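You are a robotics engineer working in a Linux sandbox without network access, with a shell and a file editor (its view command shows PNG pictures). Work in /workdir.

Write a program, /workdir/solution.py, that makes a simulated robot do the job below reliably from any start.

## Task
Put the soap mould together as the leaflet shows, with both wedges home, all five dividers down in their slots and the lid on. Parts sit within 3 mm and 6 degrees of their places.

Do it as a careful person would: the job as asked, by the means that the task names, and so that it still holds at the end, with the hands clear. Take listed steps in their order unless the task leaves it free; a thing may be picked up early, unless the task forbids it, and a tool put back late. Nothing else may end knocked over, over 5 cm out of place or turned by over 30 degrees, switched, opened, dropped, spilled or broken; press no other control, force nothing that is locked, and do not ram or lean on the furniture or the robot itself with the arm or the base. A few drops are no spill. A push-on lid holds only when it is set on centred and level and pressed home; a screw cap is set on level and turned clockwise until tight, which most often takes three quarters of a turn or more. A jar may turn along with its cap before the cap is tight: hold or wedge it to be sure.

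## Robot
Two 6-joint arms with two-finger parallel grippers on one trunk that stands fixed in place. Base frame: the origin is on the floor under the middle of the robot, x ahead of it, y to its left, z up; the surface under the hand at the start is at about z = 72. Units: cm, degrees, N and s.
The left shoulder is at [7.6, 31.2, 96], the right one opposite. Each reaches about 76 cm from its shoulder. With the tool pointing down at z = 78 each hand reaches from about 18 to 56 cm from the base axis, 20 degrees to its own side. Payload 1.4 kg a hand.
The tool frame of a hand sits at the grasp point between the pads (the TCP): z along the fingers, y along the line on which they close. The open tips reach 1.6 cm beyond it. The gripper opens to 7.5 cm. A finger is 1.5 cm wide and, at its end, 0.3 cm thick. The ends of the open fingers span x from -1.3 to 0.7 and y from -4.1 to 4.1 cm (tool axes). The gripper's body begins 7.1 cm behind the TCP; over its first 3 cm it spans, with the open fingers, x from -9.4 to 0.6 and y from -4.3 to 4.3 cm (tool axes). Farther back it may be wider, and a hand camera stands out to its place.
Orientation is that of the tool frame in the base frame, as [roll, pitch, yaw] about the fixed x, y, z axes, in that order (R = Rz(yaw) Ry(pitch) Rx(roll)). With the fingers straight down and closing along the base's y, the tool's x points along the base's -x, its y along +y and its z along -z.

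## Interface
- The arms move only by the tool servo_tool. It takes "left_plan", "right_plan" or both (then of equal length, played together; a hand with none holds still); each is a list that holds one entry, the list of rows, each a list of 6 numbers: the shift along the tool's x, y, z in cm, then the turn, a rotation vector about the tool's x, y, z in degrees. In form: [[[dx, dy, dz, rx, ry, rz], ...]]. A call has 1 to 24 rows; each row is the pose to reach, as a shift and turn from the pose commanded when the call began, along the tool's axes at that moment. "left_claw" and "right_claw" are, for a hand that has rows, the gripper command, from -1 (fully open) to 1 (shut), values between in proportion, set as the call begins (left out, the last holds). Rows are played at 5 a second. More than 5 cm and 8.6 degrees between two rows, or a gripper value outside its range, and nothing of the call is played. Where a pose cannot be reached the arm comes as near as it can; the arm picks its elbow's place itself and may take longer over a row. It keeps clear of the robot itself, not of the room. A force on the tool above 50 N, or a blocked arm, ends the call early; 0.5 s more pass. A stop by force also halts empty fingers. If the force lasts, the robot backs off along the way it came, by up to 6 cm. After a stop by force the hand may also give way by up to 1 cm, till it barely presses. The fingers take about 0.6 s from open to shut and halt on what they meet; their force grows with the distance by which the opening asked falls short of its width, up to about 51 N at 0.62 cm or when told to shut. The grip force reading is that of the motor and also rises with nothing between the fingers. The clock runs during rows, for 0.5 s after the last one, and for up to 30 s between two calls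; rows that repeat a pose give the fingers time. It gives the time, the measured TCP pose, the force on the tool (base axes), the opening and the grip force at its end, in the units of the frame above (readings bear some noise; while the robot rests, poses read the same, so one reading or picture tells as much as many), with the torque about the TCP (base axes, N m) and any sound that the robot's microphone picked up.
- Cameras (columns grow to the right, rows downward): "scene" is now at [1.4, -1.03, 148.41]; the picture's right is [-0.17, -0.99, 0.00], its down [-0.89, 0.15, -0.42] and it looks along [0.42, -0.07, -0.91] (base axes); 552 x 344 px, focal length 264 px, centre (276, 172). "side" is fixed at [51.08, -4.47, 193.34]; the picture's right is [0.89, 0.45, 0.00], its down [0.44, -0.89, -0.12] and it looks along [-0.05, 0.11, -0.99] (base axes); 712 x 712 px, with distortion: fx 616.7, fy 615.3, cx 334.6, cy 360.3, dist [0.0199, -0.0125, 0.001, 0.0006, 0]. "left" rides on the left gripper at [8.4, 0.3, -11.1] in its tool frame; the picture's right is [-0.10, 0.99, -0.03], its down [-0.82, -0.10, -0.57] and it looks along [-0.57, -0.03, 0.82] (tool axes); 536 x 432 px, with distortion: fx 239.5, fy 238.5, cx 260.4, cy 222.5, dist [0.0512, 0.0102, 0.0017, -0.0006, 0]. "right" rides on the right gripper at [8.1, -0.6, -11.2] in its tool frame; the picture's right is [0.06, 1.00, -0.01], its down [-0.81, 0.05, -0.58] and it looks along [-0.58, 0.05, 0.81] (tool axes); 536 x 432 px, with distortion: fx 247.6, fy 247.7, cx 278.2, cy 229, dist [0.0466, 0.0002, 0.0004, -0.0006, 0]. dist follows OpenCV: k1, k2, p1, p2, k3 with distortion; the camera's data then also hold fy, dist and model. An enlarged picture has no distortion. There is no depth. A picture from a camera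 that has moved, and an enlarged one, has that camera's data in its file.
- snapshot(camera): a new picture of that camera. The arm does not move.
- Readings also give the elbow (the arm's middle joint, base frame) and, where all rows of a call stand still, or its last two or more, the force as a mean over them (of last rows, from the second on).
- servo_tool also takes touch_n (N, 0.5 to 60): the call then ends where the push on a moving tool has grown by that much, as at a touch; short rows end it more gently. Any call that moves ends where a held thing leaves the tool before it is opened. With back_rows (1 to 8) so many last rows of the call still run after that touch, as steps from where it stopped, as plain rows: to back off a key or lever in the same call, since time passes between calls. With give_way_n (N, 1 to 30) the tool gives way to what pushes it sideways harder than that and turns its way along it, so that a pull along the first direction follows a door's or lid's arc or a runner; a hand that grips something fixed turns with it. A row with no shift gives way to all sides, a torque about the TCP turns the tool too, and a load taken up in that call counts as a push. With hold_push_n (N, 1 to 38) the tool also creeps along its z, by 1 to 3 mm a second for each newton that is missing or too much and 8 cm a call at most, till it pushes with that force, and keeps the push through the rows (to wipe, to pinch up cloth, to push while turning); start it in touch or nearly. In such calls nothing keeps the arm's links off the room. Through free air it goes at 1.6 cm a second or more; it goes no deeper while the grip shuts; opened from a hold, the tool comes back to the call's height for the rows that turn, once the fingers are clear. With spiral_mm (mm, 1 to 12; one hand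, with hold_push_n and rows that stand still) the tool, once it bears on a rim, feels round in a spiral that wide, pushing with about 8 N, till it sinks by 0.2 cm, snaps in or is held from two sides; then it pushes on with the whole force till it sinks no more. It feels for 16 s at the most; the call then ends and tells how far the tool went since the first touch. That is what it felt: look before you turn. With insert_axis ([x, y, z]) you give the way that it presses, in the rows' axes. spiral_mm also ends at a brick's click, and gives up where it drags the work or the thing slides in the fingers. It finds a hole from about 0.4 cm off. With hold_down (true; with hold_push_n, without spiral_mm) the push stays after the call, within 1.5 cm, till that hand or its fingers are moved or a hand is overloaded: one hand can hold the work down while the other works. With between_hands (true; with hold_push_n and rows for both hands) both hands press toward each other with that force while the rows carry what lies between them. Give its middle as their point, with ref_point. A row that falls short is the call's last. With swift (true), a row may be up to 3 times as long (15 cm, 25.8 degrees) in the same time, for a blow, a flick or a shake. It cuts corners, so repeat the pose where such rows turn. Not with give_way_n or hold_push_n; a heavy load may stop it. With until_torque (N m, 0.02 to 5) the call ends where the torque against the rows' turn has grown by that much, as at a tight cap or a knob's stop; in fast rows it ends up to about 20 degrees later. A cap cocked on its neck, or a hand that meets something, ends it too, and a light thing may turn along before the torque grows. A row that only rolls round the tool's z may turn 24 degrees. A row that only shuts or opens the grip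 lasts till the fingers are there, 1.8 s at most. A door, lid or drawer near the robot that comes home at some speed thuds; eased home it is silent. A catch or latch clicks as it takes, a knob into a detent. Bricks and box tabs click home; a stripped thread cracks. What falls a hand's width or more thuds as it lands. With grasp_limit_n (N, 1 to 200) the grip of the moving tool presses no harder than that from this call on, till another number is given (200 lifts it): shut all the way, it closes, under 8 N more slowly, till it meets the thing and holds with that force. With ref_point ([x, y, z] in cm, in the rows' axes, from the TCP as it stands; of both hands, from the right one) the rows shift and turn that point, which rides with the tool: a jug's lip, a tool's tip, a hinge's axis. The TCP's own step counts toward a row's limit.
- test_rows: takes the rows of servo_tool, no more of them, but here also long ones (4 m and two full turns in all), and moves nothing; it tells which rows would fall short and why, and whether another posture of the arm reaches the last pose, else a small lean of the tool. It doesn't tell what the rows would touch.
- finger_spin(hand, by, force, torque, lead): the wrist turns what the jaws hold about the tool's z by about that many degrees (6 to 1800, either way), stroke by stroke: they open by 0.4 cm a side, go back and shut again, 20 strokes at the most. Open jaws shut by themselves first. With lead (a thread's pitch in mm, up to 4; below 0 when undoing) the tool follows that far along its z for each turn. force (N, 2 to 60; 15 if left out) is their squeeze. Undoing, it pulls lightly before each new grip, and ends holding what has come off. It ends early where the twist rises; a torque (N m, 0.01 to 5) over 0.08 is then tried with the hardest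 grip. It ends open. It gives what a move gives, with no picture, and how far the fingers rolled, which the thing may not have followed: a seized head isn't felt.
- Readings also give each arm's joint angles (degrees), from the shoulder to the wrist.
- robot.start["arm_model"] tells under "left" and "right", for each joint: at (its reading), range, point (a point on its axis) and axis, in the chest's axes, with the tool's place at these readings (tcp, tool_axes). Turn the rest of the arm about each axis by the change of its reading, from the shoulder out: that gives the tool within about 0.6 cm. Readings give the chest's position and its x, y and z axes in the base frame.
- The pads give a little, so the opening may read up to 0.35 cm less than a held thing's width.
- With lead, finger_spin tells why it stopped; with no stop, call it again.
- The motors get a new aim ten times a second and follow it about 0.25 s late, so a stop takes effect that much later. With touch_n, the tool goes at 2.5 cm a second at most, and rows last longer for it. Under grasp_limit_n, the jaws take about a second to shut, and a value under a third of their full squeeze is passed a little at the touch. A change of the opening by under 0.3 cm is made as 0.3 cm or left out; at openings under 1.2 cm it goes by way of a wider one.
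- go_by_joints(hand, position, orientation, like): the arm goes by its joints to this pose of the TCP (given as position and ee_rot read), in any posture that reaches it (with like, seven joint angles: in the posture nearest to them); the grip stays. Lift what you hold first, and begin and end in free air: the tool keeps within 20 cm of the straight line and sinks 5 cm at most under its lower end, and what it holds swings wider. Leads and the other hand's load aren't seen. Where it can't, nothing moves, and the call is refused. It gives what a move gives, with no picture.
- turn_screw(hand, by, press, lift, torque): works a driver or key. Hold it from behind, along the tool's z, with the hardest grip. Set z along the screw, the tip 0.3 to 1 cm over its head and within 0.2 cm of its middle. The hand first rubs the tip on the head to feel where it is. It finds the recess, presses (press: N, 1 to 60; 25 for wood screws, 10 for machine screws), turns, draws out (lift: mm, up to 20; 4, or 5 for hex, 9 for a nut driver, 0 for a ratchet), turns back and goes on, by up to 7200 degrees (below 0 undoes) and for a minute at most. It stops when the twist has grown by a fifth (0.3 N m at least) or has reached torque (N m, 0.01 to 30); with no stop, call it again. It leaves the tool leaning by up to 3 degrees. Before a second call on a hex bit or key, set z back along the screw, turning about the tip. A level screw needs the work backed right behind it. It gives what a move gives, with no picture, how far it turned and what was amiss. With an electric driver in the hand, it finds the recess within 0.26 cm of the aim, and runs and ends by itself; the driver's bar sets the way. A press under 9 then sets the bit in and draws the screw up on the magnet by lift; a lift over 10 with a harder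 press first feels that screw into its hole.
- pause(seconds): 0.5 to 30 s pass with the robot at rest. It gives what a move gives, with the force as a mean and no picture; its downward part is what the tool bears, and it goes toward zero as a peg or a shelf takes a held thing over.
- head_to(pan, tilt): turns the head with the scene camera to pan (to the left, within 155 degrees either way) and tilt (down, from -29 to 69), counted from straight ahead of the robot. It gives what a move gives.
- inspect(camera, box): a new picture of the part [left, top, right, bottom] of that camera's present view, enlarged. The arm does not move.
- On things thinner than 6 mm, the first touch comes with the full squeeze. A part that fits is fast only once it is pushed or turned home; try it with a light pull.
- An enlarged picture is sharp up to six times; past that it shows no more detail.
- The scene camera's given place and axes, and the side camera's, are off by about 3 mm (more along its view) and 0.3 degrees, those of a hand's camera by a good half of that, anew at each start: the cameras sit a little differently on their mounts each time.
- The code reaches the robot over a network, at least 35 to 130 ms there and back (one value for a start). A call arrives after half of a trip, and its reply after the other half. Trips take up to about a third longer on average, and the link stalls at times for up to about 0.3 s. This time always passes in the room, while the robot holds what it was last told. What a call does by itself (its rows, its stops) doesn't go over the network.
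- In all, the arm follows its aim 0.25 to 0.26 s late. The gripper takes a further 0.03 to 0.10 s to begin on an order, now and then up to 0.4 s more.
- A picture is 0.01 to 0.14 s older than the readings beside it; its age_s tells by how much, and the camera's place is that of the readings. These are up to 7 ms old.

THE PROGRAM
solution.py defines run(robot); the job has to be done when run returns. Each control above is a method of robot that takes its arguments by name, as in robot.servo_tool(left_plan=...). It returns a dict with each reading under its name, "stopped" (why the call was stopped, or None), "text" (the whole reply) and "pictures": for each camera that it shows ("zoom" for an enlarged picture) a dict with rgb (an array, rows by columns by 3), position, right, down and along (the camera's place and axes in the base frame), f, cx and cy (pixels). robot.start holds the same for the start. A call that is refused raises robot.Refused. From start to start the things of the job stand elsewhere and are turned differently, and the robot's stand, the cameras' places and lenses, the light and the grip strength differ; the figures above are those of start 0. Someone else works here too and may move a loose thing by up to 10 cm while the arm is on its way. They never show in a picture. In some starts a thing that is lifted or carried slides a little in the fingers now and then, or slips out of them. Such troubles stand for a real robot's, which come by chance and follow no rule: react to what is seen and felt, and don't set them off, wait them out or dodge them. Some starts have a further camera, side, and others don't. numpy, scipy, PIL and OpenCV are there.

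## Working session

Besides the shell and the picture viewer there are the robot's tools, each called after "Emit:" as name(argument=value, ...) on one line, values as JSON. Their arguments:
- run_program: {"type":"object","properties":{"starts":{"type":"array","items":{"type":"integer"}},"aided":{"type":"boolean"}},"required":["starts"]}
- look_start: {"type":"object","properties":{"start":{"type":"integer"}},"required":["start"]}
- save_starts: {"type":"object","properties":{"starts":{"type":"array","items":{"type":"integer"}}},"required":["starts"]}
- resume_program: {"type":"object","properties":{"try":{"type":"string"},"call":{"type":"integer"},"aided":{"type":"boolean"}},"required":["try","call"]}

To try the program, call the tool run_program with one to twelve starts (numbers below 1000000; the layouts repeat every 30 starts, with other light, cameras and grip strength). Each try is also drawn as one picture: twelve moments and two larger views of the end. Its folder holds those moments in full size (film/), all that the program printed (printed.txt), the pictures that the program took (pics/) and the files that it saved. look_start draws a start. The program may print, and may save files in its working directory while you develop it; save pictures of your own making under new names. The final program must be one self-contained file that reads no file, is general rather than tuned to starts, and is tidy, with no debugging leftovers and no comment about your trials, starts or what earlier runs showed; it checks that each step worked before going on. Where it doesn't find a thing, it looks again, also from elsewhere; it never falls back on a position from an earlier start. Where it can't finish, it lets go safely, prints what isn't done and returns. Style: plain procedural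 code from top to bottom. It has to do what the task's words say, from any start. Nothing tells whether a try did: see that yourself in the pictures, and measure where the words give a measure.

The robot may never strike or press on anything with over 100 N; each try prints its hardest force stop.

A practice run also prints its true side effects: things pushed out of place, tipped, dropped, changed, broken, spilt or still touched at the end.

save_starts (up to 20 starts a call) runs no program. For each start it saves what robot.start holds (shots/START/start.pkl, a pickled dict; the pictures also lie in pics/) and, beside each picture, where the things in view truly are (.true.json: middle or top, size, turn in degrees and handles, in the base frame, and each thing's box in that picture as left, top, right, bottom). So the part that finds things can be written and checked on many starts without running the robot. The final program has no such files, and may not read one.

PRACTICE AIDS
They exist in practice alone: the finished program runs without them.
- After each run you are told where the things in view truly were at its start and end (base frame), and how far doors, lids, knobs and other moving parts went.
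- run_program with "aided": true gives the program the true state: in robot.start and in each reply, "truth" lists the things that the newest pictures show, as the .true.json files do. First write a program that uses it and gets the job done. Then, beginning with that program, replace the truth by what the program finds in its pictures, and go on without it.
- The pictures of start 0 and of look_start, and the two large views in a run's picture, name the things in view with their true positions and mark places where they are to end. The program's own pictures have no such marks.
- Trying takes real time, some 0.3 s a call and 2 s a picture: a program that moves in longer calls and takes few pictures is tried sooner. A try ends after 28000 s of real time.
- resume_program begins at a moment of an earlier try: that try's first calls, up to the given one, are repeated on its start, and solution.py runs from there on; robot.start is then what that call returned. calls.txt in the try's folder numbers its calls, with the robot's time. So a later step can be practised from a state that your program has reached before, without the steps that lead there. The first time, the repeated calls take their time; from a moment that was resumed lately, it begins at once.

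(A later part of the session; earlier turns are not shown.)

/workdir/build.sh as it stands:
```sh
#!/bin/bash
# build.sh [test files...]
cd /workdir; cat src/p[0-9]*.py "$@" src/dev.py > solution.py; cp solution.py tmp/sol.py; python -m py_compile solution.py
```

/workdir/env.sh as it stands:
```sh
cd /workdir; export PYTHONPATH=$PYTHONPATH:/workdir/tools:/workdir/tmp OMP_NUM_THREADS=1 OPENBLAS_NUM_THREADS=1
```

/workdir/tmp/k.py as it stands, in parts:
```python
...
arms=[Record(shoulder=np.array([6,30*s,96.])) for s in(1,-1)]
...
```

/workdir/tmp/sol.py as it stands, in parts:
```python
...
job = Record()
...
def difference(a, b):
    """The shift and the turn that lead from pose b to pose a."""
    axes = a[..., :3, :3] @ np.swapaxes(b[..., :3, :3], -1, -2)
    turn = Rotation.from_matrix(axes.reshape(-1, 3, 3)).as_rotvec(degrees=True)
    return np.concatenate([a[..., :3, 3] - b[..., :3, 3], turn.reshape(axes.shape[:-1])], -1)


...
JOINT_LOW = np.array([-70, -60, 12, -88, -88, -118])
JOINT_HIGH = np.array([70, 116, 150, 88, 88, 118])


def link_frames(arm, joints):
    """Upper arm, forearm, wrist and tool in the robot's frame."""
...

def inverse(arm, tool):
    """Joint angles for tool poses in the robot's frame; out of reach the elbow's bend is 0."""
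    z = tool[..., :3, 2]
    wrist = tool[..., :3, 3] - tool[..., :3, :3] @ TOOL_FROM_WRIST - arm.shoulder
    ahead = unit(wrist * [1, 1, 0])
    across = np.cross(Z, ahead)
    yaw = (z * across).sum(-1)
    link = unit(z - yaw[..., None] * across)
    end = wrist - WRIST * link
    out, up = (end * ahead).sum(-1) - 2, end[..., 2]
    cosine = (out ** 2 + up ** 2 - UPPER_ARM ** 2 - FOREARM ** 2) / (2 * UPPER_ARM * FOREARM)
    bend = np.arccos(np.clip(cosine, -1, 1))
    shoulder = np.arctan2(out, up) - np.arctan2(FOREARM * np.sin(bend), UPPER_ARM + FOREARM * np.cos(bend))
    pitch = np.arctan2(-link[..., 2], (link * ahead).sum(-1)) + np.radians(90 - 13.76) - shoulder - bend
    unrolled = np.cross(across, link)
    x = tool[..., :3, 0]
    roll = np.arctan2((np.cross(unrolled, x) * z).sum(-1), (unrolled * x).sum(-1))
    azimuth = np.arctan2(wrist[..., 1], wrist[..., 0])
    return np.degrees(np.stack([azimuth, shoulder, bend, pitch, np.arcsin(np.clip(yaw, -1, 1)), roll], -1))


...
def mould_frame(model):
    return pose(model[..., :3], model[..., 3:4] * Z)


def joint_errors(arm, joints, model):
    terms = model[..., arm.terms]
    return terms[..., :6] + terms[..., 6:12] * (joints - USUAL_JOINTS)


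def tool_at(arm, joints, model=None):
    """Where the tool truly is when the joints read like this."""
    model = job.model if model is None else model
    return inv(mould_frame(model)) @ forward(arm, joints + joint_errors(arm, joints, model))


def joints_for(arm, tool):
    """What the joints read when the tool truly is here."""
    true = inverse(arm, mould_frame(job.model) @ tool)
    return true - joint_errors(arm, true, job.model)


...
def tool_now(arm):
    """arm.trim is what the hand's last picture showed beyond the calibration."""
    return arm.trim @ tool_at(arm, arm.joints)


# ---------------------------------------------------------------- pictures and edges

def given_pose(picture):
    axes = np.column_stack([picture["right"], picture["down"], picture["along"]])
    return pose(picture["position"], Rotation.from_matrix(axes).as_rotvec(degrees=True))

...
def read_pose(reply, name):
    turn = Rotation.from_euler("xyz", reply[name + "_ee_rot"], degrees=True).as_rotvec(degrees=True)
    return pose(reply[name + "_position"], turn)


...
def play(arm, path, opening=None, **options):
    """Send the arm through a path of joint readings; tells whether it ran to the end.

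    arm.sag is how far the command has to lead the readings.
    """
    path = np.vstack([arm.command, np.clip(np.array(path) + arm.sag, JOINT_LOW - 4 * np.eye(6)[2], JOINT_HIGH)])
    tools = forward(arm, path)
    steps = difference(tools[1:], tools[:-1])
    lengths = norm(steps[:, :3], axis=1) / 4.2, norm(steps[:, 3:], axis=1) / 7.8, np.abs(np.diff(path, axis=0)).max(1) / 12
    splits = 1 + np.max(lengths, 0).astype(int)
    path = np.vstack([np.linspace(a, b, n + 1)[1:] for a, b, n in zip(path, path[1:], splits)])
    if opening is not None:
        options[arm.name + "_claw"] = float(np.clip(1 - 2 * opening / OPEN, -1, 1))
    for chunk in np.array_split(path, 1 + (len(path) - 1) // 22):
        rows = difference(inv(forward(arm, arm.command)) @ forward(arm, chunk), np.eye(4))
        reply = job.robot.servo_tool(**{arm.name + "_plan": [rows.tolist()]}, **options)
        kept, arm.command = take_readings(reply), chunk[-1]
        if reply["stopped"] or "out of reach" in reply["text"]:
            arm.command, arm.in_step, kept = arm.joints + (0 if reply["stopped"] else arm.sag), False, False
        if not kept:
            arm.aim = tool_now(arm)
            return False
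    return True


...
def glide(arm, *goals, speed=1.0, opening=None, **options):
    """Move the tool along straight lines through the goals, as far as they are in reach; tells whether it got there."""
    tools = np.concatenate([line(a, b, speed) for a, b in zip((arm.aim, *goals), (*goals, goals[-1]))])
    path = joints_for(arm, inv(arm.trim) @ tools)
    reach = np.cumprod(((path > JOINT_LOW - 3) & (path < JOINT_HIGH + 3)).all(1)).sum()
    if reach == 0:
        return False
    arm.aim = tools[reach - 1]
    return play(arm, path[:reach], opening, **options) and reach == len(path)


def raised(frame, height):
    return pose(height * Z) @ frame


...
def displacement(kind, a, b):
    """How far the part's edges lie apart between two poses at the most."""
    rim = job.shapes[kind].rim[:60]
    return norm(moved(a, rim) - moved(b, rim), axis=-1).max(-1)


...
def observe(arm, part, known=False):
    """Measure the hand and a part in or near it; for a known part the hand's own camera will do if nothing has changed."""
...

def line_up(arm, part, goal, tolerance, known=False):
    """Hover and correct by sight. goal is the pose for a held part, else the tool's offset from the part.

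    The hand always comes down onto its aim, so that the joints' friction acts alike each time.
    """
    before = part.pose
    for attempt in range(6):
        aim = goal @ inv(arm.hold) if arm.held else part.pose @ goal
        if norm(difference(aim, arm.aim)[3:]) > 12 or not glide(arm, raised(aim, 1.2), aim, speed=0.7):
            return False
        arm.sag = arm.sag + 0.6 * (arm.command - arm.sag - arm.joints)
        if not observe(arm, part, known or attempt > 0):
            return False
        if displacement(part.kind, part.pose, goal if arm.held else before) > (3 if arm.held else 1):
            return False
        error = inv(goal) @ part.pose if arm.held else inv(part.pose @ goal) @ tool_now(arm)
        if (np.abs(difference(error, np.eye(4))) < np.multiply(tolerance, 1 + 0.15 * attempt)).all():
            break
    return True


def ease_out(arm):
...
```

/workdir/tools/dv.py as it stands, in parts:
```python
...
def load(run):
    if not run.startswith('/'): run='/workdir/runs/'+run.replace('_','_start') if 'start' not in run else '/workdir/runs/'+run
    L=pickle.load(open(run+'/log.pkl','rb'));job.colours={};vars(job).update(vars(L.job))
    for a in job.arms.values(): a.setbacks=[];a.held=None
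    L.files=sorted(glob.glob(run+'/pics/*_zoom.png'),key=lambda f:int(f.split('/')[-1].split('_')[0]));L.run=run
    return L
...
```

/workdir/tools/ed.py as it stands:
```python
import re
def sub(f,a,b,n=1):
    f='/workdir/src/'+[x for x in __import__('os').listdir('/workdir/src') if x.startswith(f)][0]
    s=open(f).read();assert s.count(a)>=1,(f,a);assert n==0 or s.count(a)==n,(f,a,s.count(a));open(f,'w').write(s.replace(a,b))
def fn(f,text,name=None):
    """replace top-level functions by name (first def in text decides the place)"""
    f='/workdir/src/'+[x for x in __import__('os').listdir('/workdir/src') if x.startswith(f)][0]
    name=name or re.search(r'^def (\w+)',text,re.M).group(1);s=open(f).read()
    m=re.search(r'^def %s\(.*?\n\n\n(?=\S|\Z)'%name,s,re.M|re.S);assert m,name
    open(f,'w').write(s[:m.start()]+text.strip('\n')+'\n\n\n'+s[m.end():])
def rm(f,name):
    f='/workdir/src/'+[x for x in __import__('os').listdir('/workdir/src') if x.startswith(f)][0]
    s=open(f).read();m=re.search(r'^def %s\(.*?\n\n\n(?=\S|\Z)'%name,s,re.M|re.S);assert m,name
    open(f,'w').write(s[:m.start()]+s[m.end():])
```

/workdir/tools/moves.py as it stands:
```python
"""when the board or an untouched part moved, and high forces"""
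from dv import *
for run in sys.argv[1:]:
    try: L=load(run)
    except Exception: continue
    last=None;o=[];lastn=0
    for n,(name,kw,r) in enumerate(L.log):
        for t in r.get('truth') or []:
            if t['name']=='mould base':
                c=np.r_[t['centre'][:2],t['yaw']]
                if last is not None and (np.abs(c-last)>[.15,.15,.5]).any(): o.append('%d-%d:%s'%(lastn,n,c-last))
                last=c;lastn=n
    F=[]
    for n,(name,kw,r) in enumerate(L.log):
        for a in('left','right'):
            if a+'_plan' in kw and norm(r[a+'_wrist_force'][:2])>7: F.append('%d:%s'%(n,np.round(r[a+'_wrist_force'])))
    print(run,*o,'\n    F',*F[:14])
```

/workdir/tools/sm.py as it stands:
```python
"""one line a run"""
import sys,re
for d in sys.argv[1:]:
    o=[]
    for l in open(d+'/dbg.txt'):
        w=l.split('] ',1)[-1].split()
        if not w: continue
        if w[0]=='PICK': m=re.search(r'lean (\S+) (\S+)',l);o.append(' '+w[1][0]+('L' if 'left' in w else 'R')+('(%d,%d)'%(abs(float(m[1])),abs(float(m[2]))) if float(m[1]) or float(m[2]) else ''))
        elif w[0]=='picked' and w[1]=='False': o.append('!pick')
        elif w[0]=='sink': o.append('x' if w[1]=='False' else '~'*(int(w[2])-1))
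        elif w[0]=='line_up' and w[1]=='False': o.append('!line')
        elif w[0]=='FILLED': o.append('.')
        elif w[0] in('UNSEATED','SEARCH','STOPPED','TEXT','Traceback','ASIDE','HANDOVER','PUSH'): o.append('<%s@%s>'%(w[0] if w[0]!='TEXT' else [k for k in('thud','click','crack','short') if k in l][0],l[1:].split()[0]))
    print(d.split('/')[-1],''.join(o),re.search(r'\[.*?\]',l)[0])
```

Emit:
run_program(starts=[103,107,21,23,24,25], aided=true)

```text
start 103: the program ran to its end; ended at 947 s after 745 calls; force stops 0; side effects: none; picture: runs/021_start103/film.png
truly, at the start (base frame, cm): slotted side middle [65.7, 24.5, 79.3], turned 92.0 degrees; slotted side middle [59.8, 24.2, 79.3], turned 92.0 degrees; end board middle [49.2, 30.2, 78.7], turned 92.0 degrees; end board middle [49.4, 24.8, 78.7], turned 92.0 degrees; divider middle [49.2, -19.1, 78.7], turned 92.0 degrees; divider middle [48.2, -26.5, 78.7], turned 93.0 degrees; divider middle [50.5, -31.0, 78.7], turned 84.0 degrees; divider middle [50.4, -33.4, 78.7], turned 92.0 degrees; divider middle [50.2, -36.2, 78.7], turned 88.0 degrees; wedge middle [49.4, 17.9, 78.4], turned -88.0 degrees; wedge middle [53.7, 19.9, 77.2], turned 24.0 degrees; mould lid middle [73.2, -28.4, 78.1], turned -32.0 degrees; mould board middle [56.5, -3.0, 77.0], turned -88.0 degrees; mould base middle [62.4, -2.7, 78.4], turned -88.0 degrees
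truly, at the end (base frame, cm): slotted side middle [58.0, -2.9, 80.9], turned 92.0 degrees; slotted side middle [67.2, -2.6, 80.9], turned -88.0 degrees; end board middle [63.0, -11.8, 81.5], turned -88.0 degrees; end board middle [62.2, 6.2, 81.5], turned 92.0 degrees; divider middle [62.4, 2.9, 81.5], turned 92.0 degrees; divider middle [62.7, -5.6, 81.5], turned 92.0 degrees; divider middle [62.5, 0.1, 81.5], turned 92.0 degrees; divider middle [62.6, -2.8, 81.5], turned 92.0 degrees; divider middle [62.9, -8.5, 81.5], turned 92.0 degrees; wedge middle [55.6, 3.3, 80.0], turned -88.0 degrees; wedge middle [56.1, -9.5, 80.0], turned -88.0 degrees; mould lid middle [62.7, -2.6, 85.4], turned -88.0 degrees

start 107: the program ran to its end; ended at 858 s after 725 calls; force stops 0; side effects: none; picture: runs/021_start107/film.png
truly, at the start (base frame, cm): slotted side middle [64.8, 35.7, 75.3], turned 96.0 degrees; slotted side middle [59.1, 35.1, 75.3], turned 96.0 degrees; end board middle [48.5, 40.3, 74.7], turned 96.0 degrees; end board middle [49.0, 35.0, 74.7], turned 96.0 degrees; divider middle [52.3, -9.2, 74.7], turned 96.0 degrees; divider middle [52.7, -13.1, 74.7], turned 96.0 degrees; divider middle [53.1, -17.1, 74.7], turned 96.0 degrees; divider middle [53.6, -19.1, 74.7], turned 94.0 degrees; divider middle [52.5, -23.8, 74.7], turned 110.0 degrees; wedge middle [52.5, 23.7, 74.4], turned -83.0 degrees; wedge middle [55.2, 31.1, 73.2], turned 96.0 degrees; mould lid middle [77.8, -16.4, 73.9], turned 25.0 degrees; cotton bud box middle [47.7, -43.5, 75.7], turned -42.0 degrees; roll-on deodorant middle [38.2, 63.6, 76.2], turned -75.0 degrees; mould board middle [57.6, 8.6, 73.0], turned -84.0 degrees; mould base middle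 [63.3, 9.2, 74.4], turned -84.0 degrees
truly, at the end (base frame, cm): slotted side middle [58.7, 8.8, 76.9], turned 96.0 degrees; slotted side middle [67.7, 9.7, 76.9], turned -84.0 degrees; end board middle [62.4, 17.9, 77.5], turned 96.0 degrees; end board middle [64.2, 0.6, 77.5], turned 96.0 degrees; divider middle [62.7, 14.7, 77.5], turned 96.0 degrees; divider middle [63.0, 12.0, 77.5], turned 95.0 degrees; divider middle [63.8, 3.8, 77.5], turned 96.0 degrees; divider middle [63.6, 6.5, 77.5], turned 96.0 degrees; divider middle [63.3, 9.3, 77.5], turned 95.0 degrees; wedge middle [56.1, 14.7, 76.0], turned -84.0 degrees; wedge middle [57.4, 2.4, 76.0], turned -84.0 degrees; mould lid middle [63.3, 9.4, 81.4], turned 96.0 degrees; cotton bud box middle [47.7, -43.5, 75.7], turned -42.0 degrees; roll-on deodorant middle [38.2, 63.6, 76.2], turned -75.0 degrees
truly, parts that move: brown carton front bottom flap turns from 90 (shut) to 0 (open) degrees: 0 at the start, 0 to 0 on the way, 0 at the end; brown carton back bottom flap turns from 90 (shut) to 0 (open) degrees: 0 at the start, 0 to 0 on the way, 0 at the end

start 21: the program ran to its end; ended at 732 s after 628 calls; force stops 0; side effects: none; picture: runs/021_start21/film.png
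truly, at the start (base frame, cm): slotted side middle [55.1, 15.9, 75.2], turned 87.0 degrees; slotted side middle [49.5, 16.2, 75.2], turned 87.0 degrees; end board middle [39.8, 22.8, 74.7], turned 87.0 degrees; end board middle [39.6, 17.6, 74.7], turned 87.0 degrees; divider middle [37.2, -24.3, 74.7], turned 90.0 degrees; divider middle [35.9, -30.3, 74.7], turned 87.0 degrees; divider middle [35.7, -34.3, 74.7], turned 87.0 degrees; divider middle [34.7, -36.7, 74.7], turned 92.0 degrees; divider middle [34.8, -43.6, 74.7], turned 80.0 degrees; wedge middle [38.9, 11.0, 74.4], turned -93.0 degrees; wedge middle [44.1, 13.0, 73.2], turned -111.0 degrees; mould lid middle [55.4, -45.2, 74.0], turned -60.0 degrees; mould board middle [44.0, -9.7, 73.0], turned -93.0 degrees; mould base middle [49.6, -9.9, 74.4], turned -93.0 degrees
truly, at the end (base frame, cm): slotted side middle [45.3, -9.7, 76.8], turned 87.0 degrees; slotted side middle [54.2, -10.1, 76.8], turned -93.0 degrees; end board middle [49.4, -18.6, 77.3], turned -93.0 degrees; end board middle [50.2, -1.2, 77.3], turned 87.0 degrees; divider middle [50.0, -4.4, 77.3], turned 87.0 degrees; divider middle [49.8, -9.9, 77.3], turned 87.0 degrees; divider middle [49.9, -7.2, 77.3], turned 87.0 degrees; divider middle [49.5, -15.4, 77.3], turned 87.0 degrees; divider middle [49.6, -12.6, 77.3], turned 87.0 degrees; wedge middle [43.6, -3.4, 75.9], turned -94.0 degrees; wedge middle [43.0, -15.8, 75.9], turned -92.0 degrees; mould lid middle [49.7, -9.9, 81.2], turned -93.0 degrees; mould base middle [49.7, -9.9, 74.4], turned -93.0 degrees; mould board middle [44.0, -9.7, 73.0], turned -93.0 degrees

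start 23: the program ran to its end; ended at 1039 s after 888 calls; force stops 0; side effects: none; picture: runs/021_start23/film.png
truly, at the start (base frame, cm): slotted side middle [65.7, 22.7, 78.4], turned 90.0 degrees; slotted side middle [60.1, 22.7, 78.4], turned 90.0 degrees; end board middle [50.3, 28.6, 77.8], turned 90.0 degrees; end board middle [50.4, 23.5, 77.8], turned 90.0 degrees; divider middle [47.3, -17.3, 77.8], turned 96.0 degrees; divider middle [47.9, -24.8, 77.8], turned 80.0 degrees; divider middle [48.0, -29.2, 77.8], turned 97.0 degrees; divider middle [49.4, -31.1, 77.8], turned 90.0 degrees; divider middle [49.4, -35.0, 77.8], turned 90.0 degrees; wedge middle [55.5, 13.1, 76.3], turned 117.0 degrees; wedge middle [50.1, 12.0, 77.5], turned -90.0 degrees; mould lid middle [62.7, -29.2, 77.2], turned -95.0 degrees; mould board middle [56.1, -2.8, 76.1], turned -90.0 degrees; mould base middle [61.7, -2.7, 77.5], turned -90.0 degrees
truly, at the end (base frame, cm): slotted side middle [57.4, -2.6, 80.0], turned 90.0 degrees; slotted side middle [66.1, -2.7, 80.0], turned -90.0 degrees; end board middle [61.8, 5.8, 80.6], turned 90.0 degrees; end board middle [61.8, -11.1, 80.6], turned 90.0 degrees; divider middle [61.8, 2.7, 80.6], turned 90.0 degrees; divider middle [61.8, 0.0, 80.6], turned 90.0 degrees; divider middle [61.8, -8.0, 80.6], turned 90.0 degrees; divider middle [61.8, -5.3, 80.6], turned 90.0 degrees; divider middle [61.8, -2.6, 80.6], turned 90.0 degrees; wedge middle [55.5, -8.7, 79.1], turned -90.0 degrees; wedge middle [55.5, 3.3, 79.1], turned -90.0 degrees; mould lid middle [61.9, -2.7, 84.6], turned -90.0 degrees; toothpaste tube middle [59.0, -52.4, 81.5], turned -144.0 degrees

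start 24: the program ran to its end; ended at 884 s after 718 calls; force stops 0; side effects: none; picture: runs/021_start24/film.png
truly, at the start (base frame, cm): slotted side middle [61.9, 14.8, 78.0], turned 82.0 degrees; slotted side middle [56.0, 15.6, 78.0], turned 82.0 degrees; end board middle [46.5, 23.5, 77.4], turned 82.0 degrees; end board middle [45.8, 18.0, 77.4], turned 82.0 degrees; divider middle [38.1, -27.8, 77.4], turned 82.0 degrees; divider middle [37.9, -33.3, 77.4], turned 79.0 degrees; divider middle [36.0, -37.6, 77.4], turned 71.0 degrees; divider middle [36.4, -40.2, 77.4], turned 82.0 degrees; divider middle [35.7, -42.4, 77.4], turned 72.0 degrees; wedge middle [44.5, 11.1, 77.1], turned -98.0 degrees; wedge middle [48.8, 4.1, 75.5], turned 78.0 degrees; mould lid middle [58.6, -42.2, 76.8], turned -9.0 degrees; toothpaste tube middle [37.3, 47.8, 81.1], turned -138.0 degrees; mould board middle [47.9, -11.0, 75.8], turned -98.0 degrees; mould base middle [53.8, -11.8, 77.1], turned -98.0 degrees
truly, at the end (base frame, cm): slotted side middle [49.3, -11.1, 79.5], turned 82.0 degrees; slotted side middle [58.6, -12.5, 79.5], turned -98.0 degrees; end board middle [52.8, -20.9, 80.1], turned 82.0 degrees; end board middle [55.2, -2.8, 80.1], turned 82.0 degrees; divider middle [53.3, -17.6, 80.1], turned 81.0 degrees; divider middle [53.6, -14.7, 80.1], turned 82.0 degrees; divider middle [54.4, -9.0, 80.1], turned 82.0 degrees; divider middle [54.0, -11.8, 80.1], turned 82.0 degrees; divider middle [54.8, -6.1, 80.1], turned 82.0 degrees; wedge middle [48.1, -4.5, 78.6], turned -97.0 degrees; wedge middle [46.4, -17.4, 78.6], turned -98.0 degrees; mould lid middle [54.1, -11.8, 83.9], turned 82.0 degrees; toothpaste tube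 middle [37.3, 47.8, 81.1], turned -138.0 degrees; mould board middle [47.9, -11.0, 75.8], turned -98.0 degrees; mould base middle [54.0, -11.8, 77.1], turned -98.0 degrees

start 25: the program ran to its end; ended at 854 s after 696 calls; force stops 0; side effects: none; picture: runs/021_start25/film.png
truly, at the start (base frame, cm): slotted side middle [58.9, 36.9, 73.5], turned 95.0 degrees; slotted side middle [53.0, 36.3, 73.5], turned 95.0 degrees; end board middle [42.2, 41.7, 72.9], turned 95.0 degrees; end board middle [42.7, 36.3, 72.9], turned 95.0 degrees; divider middle [47.2, -7.2, 72.9], turned 88.0 degrees; divider middle [46.5, -15.4, 72.9], turned 93.0 degrees; divider middle [46.3, -17.3, 72.9], turned 95.0 degrees; divider middle [46.3, -19.8, 72.9], turned 92.0 degrees; divider middle [47.0, -25.5, 72.9], turned 95.0 degrees; wedge middle [45.3, 26.9, 72.6], turned -96.0 degrees; wedge middle [50.1, 26.5, 71.1], turned 50.0 degrees; mould lid middle [68.3, -16.6, 72.4], turned 27.0 degrees; mould board middle [51.2, 9.1, 71.3], turned -85.0 degrees; mould base middle [57.0, 9.6, 72.6], turned -85.0 degrees; mould leaflet middle [75.3, 50.3, 82.6], turned -84.0 degrees
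truly, at the end (base frame, cm): slotted side middle [52.3, 9.2, 75.0], turned 95.0 degrees; slotted side middle [61.5, 10.1, 75.0], turned -85.0 degrees; end board middle [57.8, 0.7, 75.5], turned 95.0 degrees; end board middle [56.2, 18.6, 75.5], turned 95.0 degrees; divider middle [56.5, 15.3, 75.5], turned 95.0 degrees; divider middle [56.7, 12.5, 75.5], turned 95.0 degrees; divider middle [57.3, 6.9, 75.5], turned 95.0 degrees; divider middle [57.5, 4.0, 75.5], turned 95.0 degrees; divider middle [57.0, 9.6, 75.5], turned 95.0 degrees; wedge middle [50.9, 2.7, 74.1], turned -85.0 degrees; wedge middle [49.7, 15.4, 74.1], turned -85.0 degrees; mould lid middle [57.0, 9.7, 79.2], turned 95.0 degrees; mould board middle [51.2, 9.1, 71.3], turned -85.0 degrees; mould base middle [56.9, 9.6, 72.6], turned -85.0 degrees; mould leaflet middle [75.3, 50.3, 82.6], turned -84.0 degrees
```

```bash
. /workdir/env.sh; python tools/sm.py runs/021_*; for r in 103 107 21 23 24 25; do echo == $r; python tools/moves.py 021_$r | tail -12; done
```

```text
021_start103  sL(12,42)~. sL(18,0)!line!pick sL(24,0) sL!line!line. eL~~. eL eR~~. wL. wL wL wR. dR. dR!line!line~~. dR. dR. dR~.<PUSH@689> lR. [745 p352 t947 c119 w1336]
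021_start107  sL(6,30). sL(24,0)!linex. eL. eL~. wL. wL wL wL. dL. dL!line!pick dL. dR. dR dL. dR.<PUSH@633> lR lR. [725 p341 t857 c126 w1216]
021_start21  sL(0,24). sL!line sR. eL. eL eR. wL. wL wL wR. dR. dR. dR. dR. dR. lR. [628 p287 t732 c106 w1044]
021_start23  sL(12,42)!line!pick sL(12,42)~~~. sL(24,0) sR!line!line!line!line!line sR!line!line sR!line!line sR~~~~~. eL~. eL eR. wL. wL wL. dR~. dR~~~. dR. dRx~. dR. lR!line!line lR. [888 p434 t1038 c144 w1542]
021_start24  sL(6,36)~. sL(12,0)!line!pick sL(12,0)!line!pick sL(12,0)!line!pick sL(12,0) sR. eL~~. eL eR. wL. wR wL~ wR. dR. dRx. dR. dR. dR~. lR. [718 p334 t883 c114 w1234]
021_start25  sL(0,6). sL!line!pick sL(6,0)~~~. eL. eL. wL!line!pick wL wL wL. wL wL wL. dL. dL. dR. dRx~. dR.<PUSH@635><SEARCH@647> lR. [696 p322 t853 c124 w1202]
== 103
021_103 70-71:[ 0.1 -0.1  1. ] 72-73:[ 0.  0. -1.] 
    F 75:[-6.  4. -0.] 558:[6. 5. 0.]
== 107
021_107 
    F 219:[-6.  4.  0.] 637:[-7. -3.  2.]
== 21
021_21 
    F
== 23
021_23 
    F 113:[ 7.  0. -1.] 775:[6. 3. 0.]
== 24
021_24 
    F
== 25
021_25 
    F
```

View /workdir/runs/021_start23/film.png

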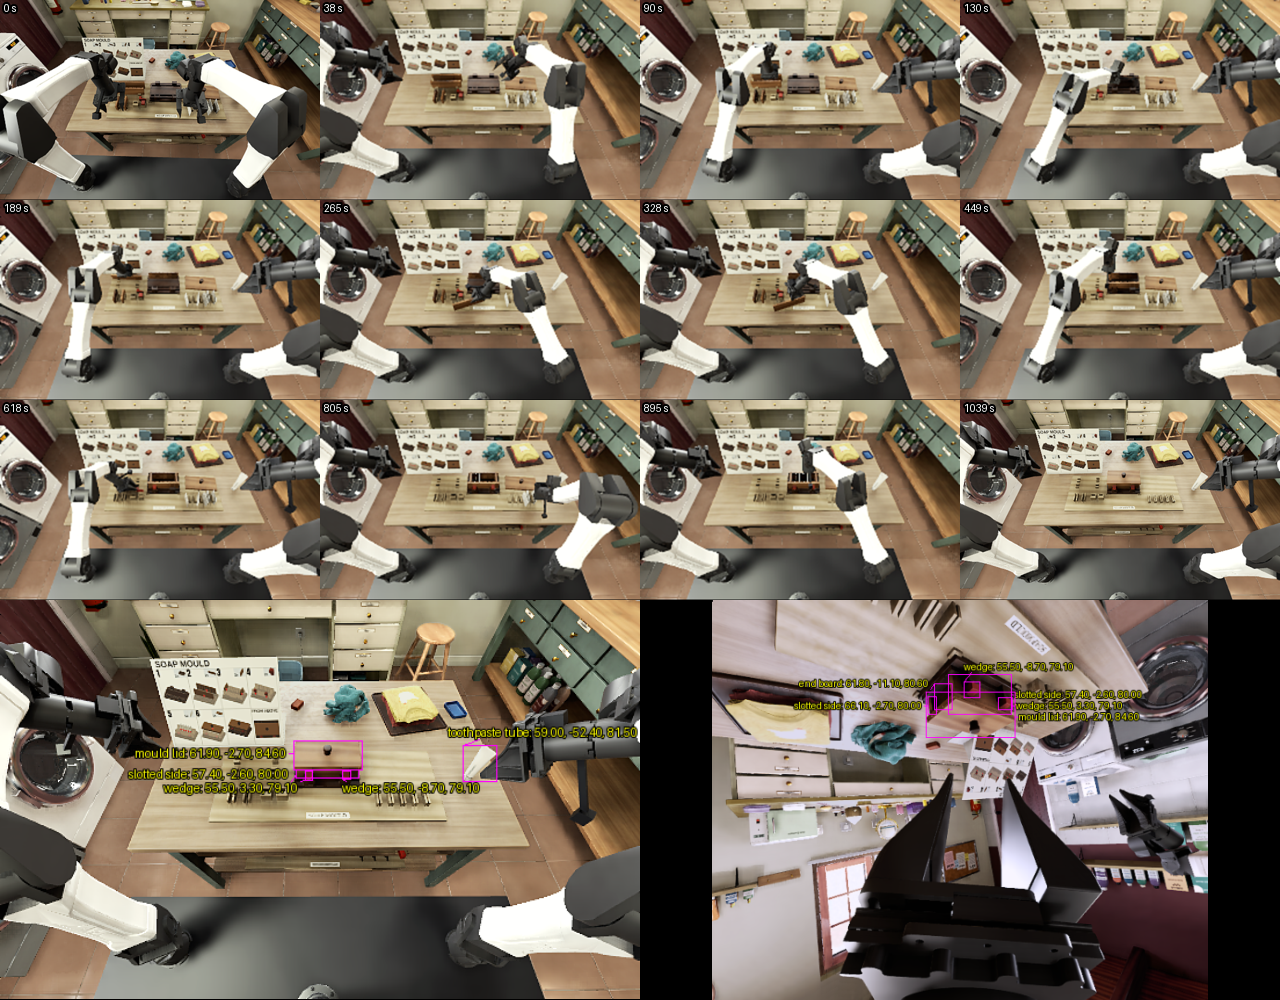

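```bash
. /workdir/env.sh; cat tools/lg.sh; for r in 23 24 25 103 107 21; do echo == $r; grep -B3 "line_up False" runs/021_start$r/dbg.txt | grep -v '^--' | cut -c1-170 | sed 's/ t[0-9]* c[0-9]* w[0-9]*//' | head -${N:-28}; done
```

```text
#!/bin/bash
# lg.sh run_start from to
grep -v '  locate' /workdir/runs/${1/_/_start}/dbg.txt | awk -v a=$2 -v b=$3 '{n=substr($1,2)+0; if(n>=a&&n<=b) print}' | sed -E 's/ t[0-9]+ c[0-9]+ w[0-9]+//; s/ +/ /g; s/TEXT.*\(row/TEXT (row/; s/(left|right) joints allow.*//; s/\b0\./\./g' | cut -c1-190
== 23
[41 p21]   locate scene 21 True 0.86 900 [ 0.33  0.25  0.17  0.23  0.32 -0.41]
[42 p22]   locate right 22 True 0.79 900 [ 0.04 -0.02  0.05  0.02  0.    0.06]
[42 p22]  track side True 0.88 [ 0.06 -0.06  0.03 -1.09  0.03  0.03] [20, 21, 22]
[43 p22]  line_up False 3 [-0.07  0.24 -0.73 -1.19 -0.06 -0.04]
[161 p77]   locate left 77 True 0.83 900 [ 0.16  0.01  0.21 -0.16 -0.46 -0.08]
[161 p77]  track side True 0.88 [ 0.02 -0.07  0.19 -0.18  0.12 -0.14] [75, 76, 77]
[163 p78]   locate right 78 True 0.88 651 [-0.54 -0.44  0.08 -0.23 -0.05  0.4 ]
[164 p78]  line_up False 4 [ 0.12  0.01  0.3  -0.15 -0.32 -0.2 ]
[170 p84]  misfit side [0.35 4.7  0.39]
[170 p84]  state s3/1
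[170 p84]  INSERT right 0.0 [ 0.   -4.32  4.84]
[171 p84]  line_up False 0 [ 0.28 -1.35 -0.94 -4.13 -0.62 -0.02]
[177 p90]  misfit side [0.99 3.25 4.6 ]
[177 p90]  state s3/2
[177 p90]  INSERT right 0.0 [ 0.   -4.32  4.84]
[178 p90]  line_up False 0 [ 0.14 -1.41 -1.05 -4.11 -0.49  0.12]
[184 p96]   locate right 96 True 0.8 558 [ 0.01  0.    0.03  0.09  0.01 -0.  ]
[184 p96]  state s3/1
[184 p96]  INSERT right 0.0 [ 0.   -4.32  4.84]
[185 p96]  line_up False 0 [ 0.29 -1.63 -1.12 -4.58 -0.63  0.1 ]
[191 p102]   locate right 102 True 0.81 560 [ 0.01 -0.02 -0.01  0.04 -0.01  0.01]
[191 p102]  state s4/2
[191 p102]  INSERT right 0.0 [ 0.   -4.32  4.84]
[192 p102]  line_up False 0 [ 0.33 -1.55 -1.12 -4.57 -0.36 -0.19]
[231 p123]  track side True 0.73 [-0.09 -0.13  0.25 -0.41  0.04 -0.5 ] [121, 122, 123]
[231 p123]  picked True 1.24
[231 p123]  INSERT right 0.0 [ 0.   -4.32  4.84]
[232 p123]  line_up False 0 [-0.19 -2.05 -1.06 -5.16 -0.28  0.69]
== 24
[91 p42]   locate scene 42 True 0.86 792 [ 0.02 -0.08  0.2   0.02 -0.06 -0.04]
[92 p43]   locate right 43 True 0.86 900 [ 0.08  0.    0.09 -0.01 -0.01 -0.01]
[92 p43]  track side True 0.79 [-0.03  0.01  0.1   0.09  0.77  0.06] [41, 42, 43]
[93 p43]  line_up False 6 [-0.79  0.67 -0.82 -1.05 -0.51  0.64]
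[96 p46]   locate right 46 True 0.86 900 [ 0.07 -0.01  0.09 -0.    0.02 -0.01]
[96 p46]  track side True 0.79 [-0.01  0.05 -0.07 -0.25 -0.33 -0.32] [44, 45, 46]
[96 p46] PICK side left [-27.47   4.49   3.16] w 1.39 slack 1.4 cost 22.95 lean 12.0 0.0 to [ 0.   -4.69  4.72]
[97 p46]  line_up False 0 [-1.09  0.39 -0.88 -0.3  -0.4   0.43]
[104 p51]   locate scene 51 True 0.87 825 [ 0.01 -0.06  0.15  0.02 -0.   -0.02]
[105 p52]   locate right 52 True 0.88 900 [ 0.04 -0.02  0.06 -0.03 -0.    0.02]
[105 p52]  track side True 0.84 [ 0.01 -0.    0.   -0.08 -0.1  -0.05] [50, 51, 52]
[106 p52]  line_up False 3 [-0.36  0.54 -1.24 -1.23 -0.21  0.13]
== 25
[81 p39]   locate scene 39 True 0.85 850 [ 0.04 -0.02  0.03 -0.09 -0.04 -0.05]
[82 p40]   locate right 40 True 0.87 900 [-0.07 -0.   -0.01  0.02  0.08  0.09]
[82 p40]  track side True 0.79 [ 0.07 -0.09  0.04 -2.81  0.12  0.03] [38, 39, 40]
[83 p40]  line_up False 3 [-0.07  0.26 -0.76 -2.25 -0.61  0.18]
[223 p106]   locate scene 106 True 0.73 677 [ 0.03 -0.09  0.08 -0.05 -0.18 -0.02]
[224 p107]   locate right 107 True 0.69 900 [ 0.01  0.01 -0.01  0.16  0.01  0.05]
[224 p107]  track wedge False 0.88 [ 0. -0.  0.  0.  0. -0.] [105, 106, 107]
[224 p107]  line_up False 3 [ 0.04 -0.06 -0.11  0.39 -0.35 -0.04]
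== 103
[84 p38]   locate scene 38 True 0.84 900 [ 0.    0.1  -0.08 -0.11  0.09 -0.1 ]
[85 p39]   locate right 39 True 0.81 900 [-0.22  0.09 -0.1  -0.04  0.13  0.14]
[85 p39]  track side True 0.84 [ 0.05 -0.08  0.03 -2.2   0.21 -0.22] [37, 38, 39]
[86 p39]  line_up False 3 [-0.47  0.56 -0.75 -2.31 -0.21  0.91]
[147 p65]   locate scene 65 True 0.81 900 [ 0.01 -0.22  0.34  0.43  0.23  0.17]
[148 p66]   locate right 66 True 0.83 900 [ 0.12 -0.09  0.1   0.01 -0.2  -0.1 ]
[148 p66]  track side True 0.79 [ 0.07 -0.01 -0.21  0.5   1.35  0.22] [64, 65, 66]
[149 p66]  line_up False 3 [-0.14 -0.04  0.37  0.46  1.13  0.41]
[159 p74]   locate scene 74 True 0.82 900 [ 0.    0.05 -0.01 -0.33 -0.07 -0.03]
[160 p75]   locate right 75 True 0.84 900 [-0.03  0.04 -0.03  0.    0.03  0.02]
[160 p75]  track side True 0.8 [-0.05  0.   -0.03  0.05 -0.1  -0.03] [73, 74, 75]
[161 p75]  line_up False 3 [ 0.08 -0.05  0.22 -0.11  0.23  0.13]
[532 p247]   locate scene 247 True 0.81 497 [ 0.02 -0.14  0.03  0.65  0.11 -0.16]
[533 p248]   locate left 248 True 0.77 881 [-0.27 -0.11  0.19  0.07  0.14 -0.12]
[533 p248]  track divider True 0.81 [ 0.21 -0.05 -0.19 -0.23  0.01  0.5 ] [246, 247, 248]
[534 p248]  line_up False 3 [ 0.04 -0.    0.42 -0.03  0.26  0.02]
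[540 p254]  misfit divider [0.03 6.95 0.39]
[540 p254]  state s8/6 s3/3 e2/0 e6/1 w8/1 w4/0 d10/4
[540 p254]  INSERT right 0.0 [-2.82  0.01  5.49]
[541 p254]  line_up False 0 [ 1.21  0.64 -1.7   2.57 -3.87  0.12]
== 107
[110 p49]  track side True 0.92 [-0.03  0.13  0.32  0.23 -1.06 -0.19] [47, 48, 49]
[110 p49]  picked True 1.28
[110 p49]  INSERT left 0.0 [ 0.   -4.49  4.84]
[111 p49]  line_up False 0 [-1.5  -0.8  -1.16 -3.92  1.74  1.54]
[427 p199]   locate scene 199 True 0.77 281 [-0.   -0.02  0.03 -0.29 -0.01 -0.03]
[428 p200]   locate right 200 True 0.76 655 [-0.03  0.02 -0.04  0.03  0.03  0.  ]
[428 p200]  track divider False 0.72 [-0.  0.  0.  0.  0. -0.] [198, 199, 200]
[428 p200]  line_up False 6 [ 0.16 -0.29 -0.27  0.18 -0.35  0.56]
== 21
[105 p50]   locate scene 50 True 0.74 883 [-0.    0.1   0.03 -0.16 -0.18  0.06]
[106 p51]   locate right 51 True 0.78 900 [ 0.01  0.04  0.03 -0.03 -0.13  0.14]
[106 p51]  track side True 0.83 [-0.13  0.08 -2.83  3.19 -0.56 -1.  ] [49, 50, 51]
[106 p51]  line_up False 3 [-0.33 -0.25 -2.99  2.98  0.11 -0.47]
```

```bash
. /workdir/env.sh; cat > tmp/j.py <<'E'
import pickle,sys,numpy as np
from sol import *
import sol
for run,hand,calls in [('23','left',[39,43]),('23','right',[158,164,171,178,232]),('24','left',[89,93,97,106]),('25','left',[79,83]),('103','left',[82,86,145,149,161]),('103','right',[530,534,541]),('107','left',[111])]:
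    L=pickle.load(open(f'runs/021_start{run}/log.pkl','rb'))
    arm=L.job.arms[hand]
    for c in calls:
        name,kw,r=L.log[c]
        if hand+'_position' in r: print(run,c,name,len(kw.get(hand+'_plan',[[]])[0]),inverse(arm,read_pose(r,hand)))
    print('sag',arm.sag, 'err',L.job.model[arm.terms][:6])
print(L.log[0][2]['arm_model']['left'])
E
python tmp/j.py; tools/lg.sh 021_21 98 125
```

```text
23 39 servo_tool 4 [-14.57  64.68  23.03  67.31   3.5   82.27]
23 43 servo_tool 1 [-15.16  66.99  17.29  71.02   3.26  81.71]
sag [ 0.16  0.34 -0.08 -0.2  -0.49  0.05] err [-0.6  -0.63  0.73 -1.52  0.16 -6.46]
23 158 servo_tool 4 [ 15.76  69.42  19.94  67.63  26.   105.96]
23 164 servo_tool 1 [ 14.72  72.54  12.7   70.3   26.9  106.1 ]
23 171 servo_tool 5 [ 15.22  74.98  10.51  74.54  27.7  105.97]
23 178 servo_tool 9 [ 15.37  75.37   9.5   74.92  27.43 106.05]
23 232 servo_tool 10 [ 11.82  74.41   8.2   82.06  20.96 100.39]
sag [-0.04 -1.46  0.47 -1.65 -0.04  0.03] err [-2.06  0.42 -0.94  3.    2.01  0.2 ]
24 89 servo_tool 5 [ -6.93  70.8   16.15  63.31 -48.03  89.28]
24 93 servo_tool 1 [ -7.46  71.5   11.37  65.88 -48.    88.9 ]
24 97 servo_tool 5 [ -6.87  72.15   9.81  68.51 -48.14  89.44]
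24 106 servo_tool 1 [-11.48  68.09  12.8   66.68 -24.35  84.83]
sag [-0.09 -0.97  1.1  -0.57 -0.21  0.18] err [ 0.74  1.06 -1.37  3.91  2.7   1.49]
25 79 servo_tool 4 [ 6.77 68.51 25.65 68.2  -8.46 90.59]
25 83 servo_tool 1 [ 6.6  73.97 13.6  76.55 -7.62 90.51]
sag [ 0.07  0.4   0.36 -0.27 -0.03 -0.1 ] err [ 1.1  -0.77  1.5  -0.22 -0.04  0.81]
103 82 servo_tool 4 [ -0.84  63.44  25.18  54.74 -23.79  81.37]
103 86 servo_tool 1 [ -0.79  65.73  18.38  59.91 -23.51  81.24]
103 145 servo_tool 4 [-20.22  70.71  17.82  51.94 -48.7   49.94]
103 149 servo_tool 1 [-20.18  70.48  14.13  53.55 -49.78  49.69]
103 161 servo_tool 1 [-19.91  72.3   11.15  54.67 -50.74  49.35]
sag [-0.08  0.31 -0.01  0.04 -0.18 -0.19] err [-0.43  0.31 -0.33  0.51  2.45  4.89]
103 530 servo_tool 4 [ 32.85  67.37  16.33  43.35 -22.92  23.08]
103 534 servo_tool 2 [ 32.92  67.18  14.16  44.44 -23.18  23.31]
103 541 servo_tool 7 [ 33.05  71.48   7.95  51.3  -23.58  23.54]
sag [ 0.14 -0.49  0.12 -1.27 -0.46 -0.  ] err [-0.11  0.18  0.22 -0.82  1.42 -0.01]
107 111 servo_tool 14 [ -12.29   81.3     2.17   79.83  -19.39 -111.53]
sag [-0.11  0.43 -0.01 -0.43  0.37  0.15] err [ 0.06 -0.43  0.77 -0.38 -0.39  0.56]
{'at': [0.44, 2.69, 0.01, 109.63, 67.51, 90.42, 0.54], 'range': [[-148.0, 173.0], [-88.0, 118.0], [0.0, 0.0], [2.0, 175.0], [-88.0, 88.0], [2.0, 178.0], [-118.0, 118.0]], 'point': [[6.0, 30.0, -4.09], [8.0, 29.98, 0.0], [8.0, 29.98, 0.0], [9.24, 29.97, 26.37], [34.18, 29.78, 22.61], [38.15, 29.76, 15.23], [34.21, 29.81, 11.69]], 'axis': [[0.0, 0.0, -1.0], [0.0076, 1.0, 0.0], [0.0, 0.0, 0.0], [0.0076, 1.0, 0.0], [0.0076, 1.0, 0.0], [1.0, -0.0076, 0.0029], [-0.003, -0.0073, 1.0]], 'slides': [False, False, False, False, False, False, False], 'tcp': [29.85, 29.9, -1.43], 'tool_axes': [[-1.0, -0.0018, -0.003],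 [-0.0018, 1.0, 0.0073], [0.003, 0.0073, -1.0]]}
[101 p48] picked True 1.23
[101 p48] INSERT left .0 [ . -4.45 4.71]
[106 p51] track side True .83 [-.13 .08 -2.83 3.19 -.56 -1. ] [49, 50, 51]
[106 p51] line_up False 3 [-.33 -.25 -2.99 2.98 .11 -.47]
[106 p51] insert False 1.23 hold [ 1.22 .03 2.57 -2.57 -.56 2.14]
[110 p54] track side True .85 [-.02 .02 -.01 .21 .01 .06] [52, 53, 54]
[113 p57] misfit side [.51 1.72 3.38]
[113 p57] state s8/2
[113 p57] INSERT left 0 [ -9. -17. 3.16]
[117 p59] track side True .8 [-.06 -.03 .15 -.71 .03 -.1 ] [58, 59]
[119 p60] line_up True 3 [-.23 .07 -.03 .3 .1 .2 ]
[122 p61] line_up True 1 [-.13 .1 -.04 .15 .04 .18]
[123 p61] sink True 1 .48 [.3, .3, 3.5]
[123 p61] insert True 1.23 hold [ . .02 -.16 .69 .04 -.17]
```

```bash
. /workdir/env.sh; python - <<'E'
from ed import *
sub('p3','''def inverse(arm, tool):
    """Joint angles for tool poses in the robot's frame; out of reach the elbow's bend is 0."""''','''def inverse(arm, tool, least_bend=0):
    """Joint angles for tool poses in the robot's frame; out of reach the elbow has its least bend."""''')
sub('p3','np.clip(cosine, -1, 1))','np.clip(cosine, -1, np.cos(np.radians(least_bend))))')
sub('p3','''JOINT_HIGH = np.array([70, 116, 150, 88, 88, 118])
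''','''JOINT_HIGH = np.array([70, 116, 150, 88, 88, 118])
# Plans keep within these limits; a move may stretch the elbow a little further.
STRETCHED = JOINT_LOW - (0, 0, 4, 0, 0, 0)
''')
sub('p4','''    true = inverse(arm, mould_frame(job.model) @ tool)
''','''    true = inverse(arm, mould_frame(job.model) @ tool, 1 + (STRETCHED + joint_errors(arm, STRETCHED, job.model))[2])
''')
sub('p4','''    return arm.trim @ tool_at(arm, arm.joints)

''','''    return arm.trim @ tool_at(arm, arm.joints)


def within_reach(arm, tools):
    """As near to these poses as the tool can come."""
    return arm.trim @ tool_at(arm, np.clip(joints_for(arm, inv(arm.trim) @ tools), STRETCHED, JOINT_HIGH))

''')
sub('p7','JOINT_LOW - 4 * np.eye(6)[2], JOINT_HIGH','STRETCHED, JOINT_HIGH')
sub('p7','''    path = joints_for(arm, inv(arm.trim) @ tools)
    reach = np.cumprod(((path > JOINT_LOW - 3) & (path < JOINT_HIGH + 3)).all(1)).sum()
''','''    path, short = joints_for(arm, inv(arm.trim) @ tools), difference(within_reach(arm, tools), tools)
    reach = np.cumprod((norm(short[:, :3], axis=1) < 1.2) & (norm(short[:, 3:], axis=1) < 3)).sum()
''')
fn('p9b','''
def line_up(arm, part, goal, tolerance, known=False):
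    """Hover and correct by sight. goal is the pose for a held part, else the tool's offset from the part.

    The hand always comes down onto its aim, so that the joints' friction acts alike each time.
    """
    before, aim = part.pose, goal @ inv(arm.hold) if arm.held else part.pose @ goal
    for attempt in range(6):
        if norm(difference(aim, arm.aim)[3:]) > 12 or not glide(arm, raised(aim, 1.2), aim, speed=0.7):
            return False
        arm.sag = arm.sag + 0.6 * (arm.command - arm.sag - arm.joints)
        if not observe(arm, part, known or attempt > 0):
            return False
        if displacement(part.kind, part.pose, goal if arm.held else before) > (3 if arm.held else 1):
            return False
        aim, load = (goal @ inv(arm.hold), arm.hold) if arm.held else (part.pose @ goal, np.eye(4))
        error = difference(inv(within_reach(arm, aim) @ load) @ tool_now(arm) @ load, np.eye(4))
        if (np.abs(error) < np.multiply(tolerance, 1 + 0.15 * attempt)).all():
            break
    return True
''')
E
./build.sh; cat tools/q.py | head -30; python tools/q.py 021_25 w 105 106 107; python tools/q.py 021_107 d 198 199 200; python tools/dv.py 021_25 1 105 106 107; tools/lg.sh 021_25 625 660
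```

```text
"""q.py run kind pics: refit of the part nearest to the first view's target"""
from dv import *
L=load(sys.argv[1]);reshape()
V=[view(L,int(n)) for n in sys.argv[3:]]
job.parts=[Record(kind=k,pose=p,place=None,misses=0,touched=False) for k,p in V[0].parts]
p=min([p for p in job.parts if p.kind[0]==sys.argv[2]],key=lambda p:norm(p.pose[:3,3]-V[0].target))
for vs in [[v] for v in V]+[V]:
    f=refit(p,vs,.2,2);print([v.npic for v in vs],'q %.2f share %.2f n%d col %.2f ov %.2f'%(f.quality,f.share,f.count,f.colour,overlap(f,scenery(p))),difference(f.pose,p.pose))
[105] q 0.43 share 0.43 n69 col 0.62 ov 0.00 [-0.29  0.06  0.55 -4.28 -0.79  1.34]
[106] q 0.30 share 0.45 n22 col 0.26 ov 0.00 [ 0.11  0.42  0.23  0.21 -2.95 -1.25]
[107] q 0.08 share 0.39 n66 col 0.00 ov 0.03 [-0.1  -0.28 -0.04  2.05 -3.26  0.09]
[105, 106, 107] q 0.19 share 0.26 n155 col 0.31 ov 0.00 [-0.29  0.15  0.62  0.07 -3.14 -0.51]
[198] q 0.42 share 0.46 n54 col 0.85 ov 0.04 [ 0.11 -0.09 -0.12 -1.77  0.97  2.31]
[199] q 0.00 share 0.00 n0 col 0.00 ov 0.00 [0. 0. 0. 0. 0. 0.]
[200] q 0.79 share 0.79 n99 col 0.55 ov 0.00 [-0.04  0.04 -0.07 -1.04 -1.44 -0.06]
[198, 199, 200] q 0.61 share 0.62 n162 col 0.71 ov 0.01 [ 0.01  0.    0.05 -1.44 -1.53 -0.09]
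[627 p287] track divider True .94 [-. . .03 -.03 .75 -.03] [285, 286, 287]
[627 p287] insert True .22 hold [-.03 -.11 -.01 -.33 -.89 .09]
[635 p291] track divider True .96 [-.1 . .03 -.09 .01 -.24] [288, 289, 290, 291]
[635 p291] FILLED divider [.1 .03 .18]
[635 p291] state s6/4 s6/3 e5/0 e5/0 w11/1 w11/0 d4/3 d6/1 d4/0 d10/3 d9/2
[635 p291] PUSH [26.87 -.05 1.35] [-6.88 -6.76 -2.8 ]
[647 p296] track lid False .85 [ . . . . -. -.] [294, 295, 296]
[647 p296] forget lid [20.73 2.64 . ]
[647 p296] SEARCH lid [20.73 2.64 . ]
[655 p301] hunt lid .83 [25.6 8.54 -.01] [. .01 1. ] [297, 298, 299, 300, 301]
[655 p301] state s6/4 s6/3 e0/0 e0/0 w11/1 w11/0 d0/0 d0/0 d0/0 d0/0 d0/0
[655 p301] state s6/4 s6/3 e0/0 e3/1 w14/1 w11/0 d0/0 d0/0 d0/0 d9/3 d0/0
[655 p301] missing []
[655 p301] PICK lid right [25.6 8.54 -.01] w 2.71 slack 1.4 cost 14.38 lean .0 .0 to [. .01 6.84]
[660 p304] track lid True .88 [-. -.02 .01 -.2 .02 -.01] [302, 303, 304]
```

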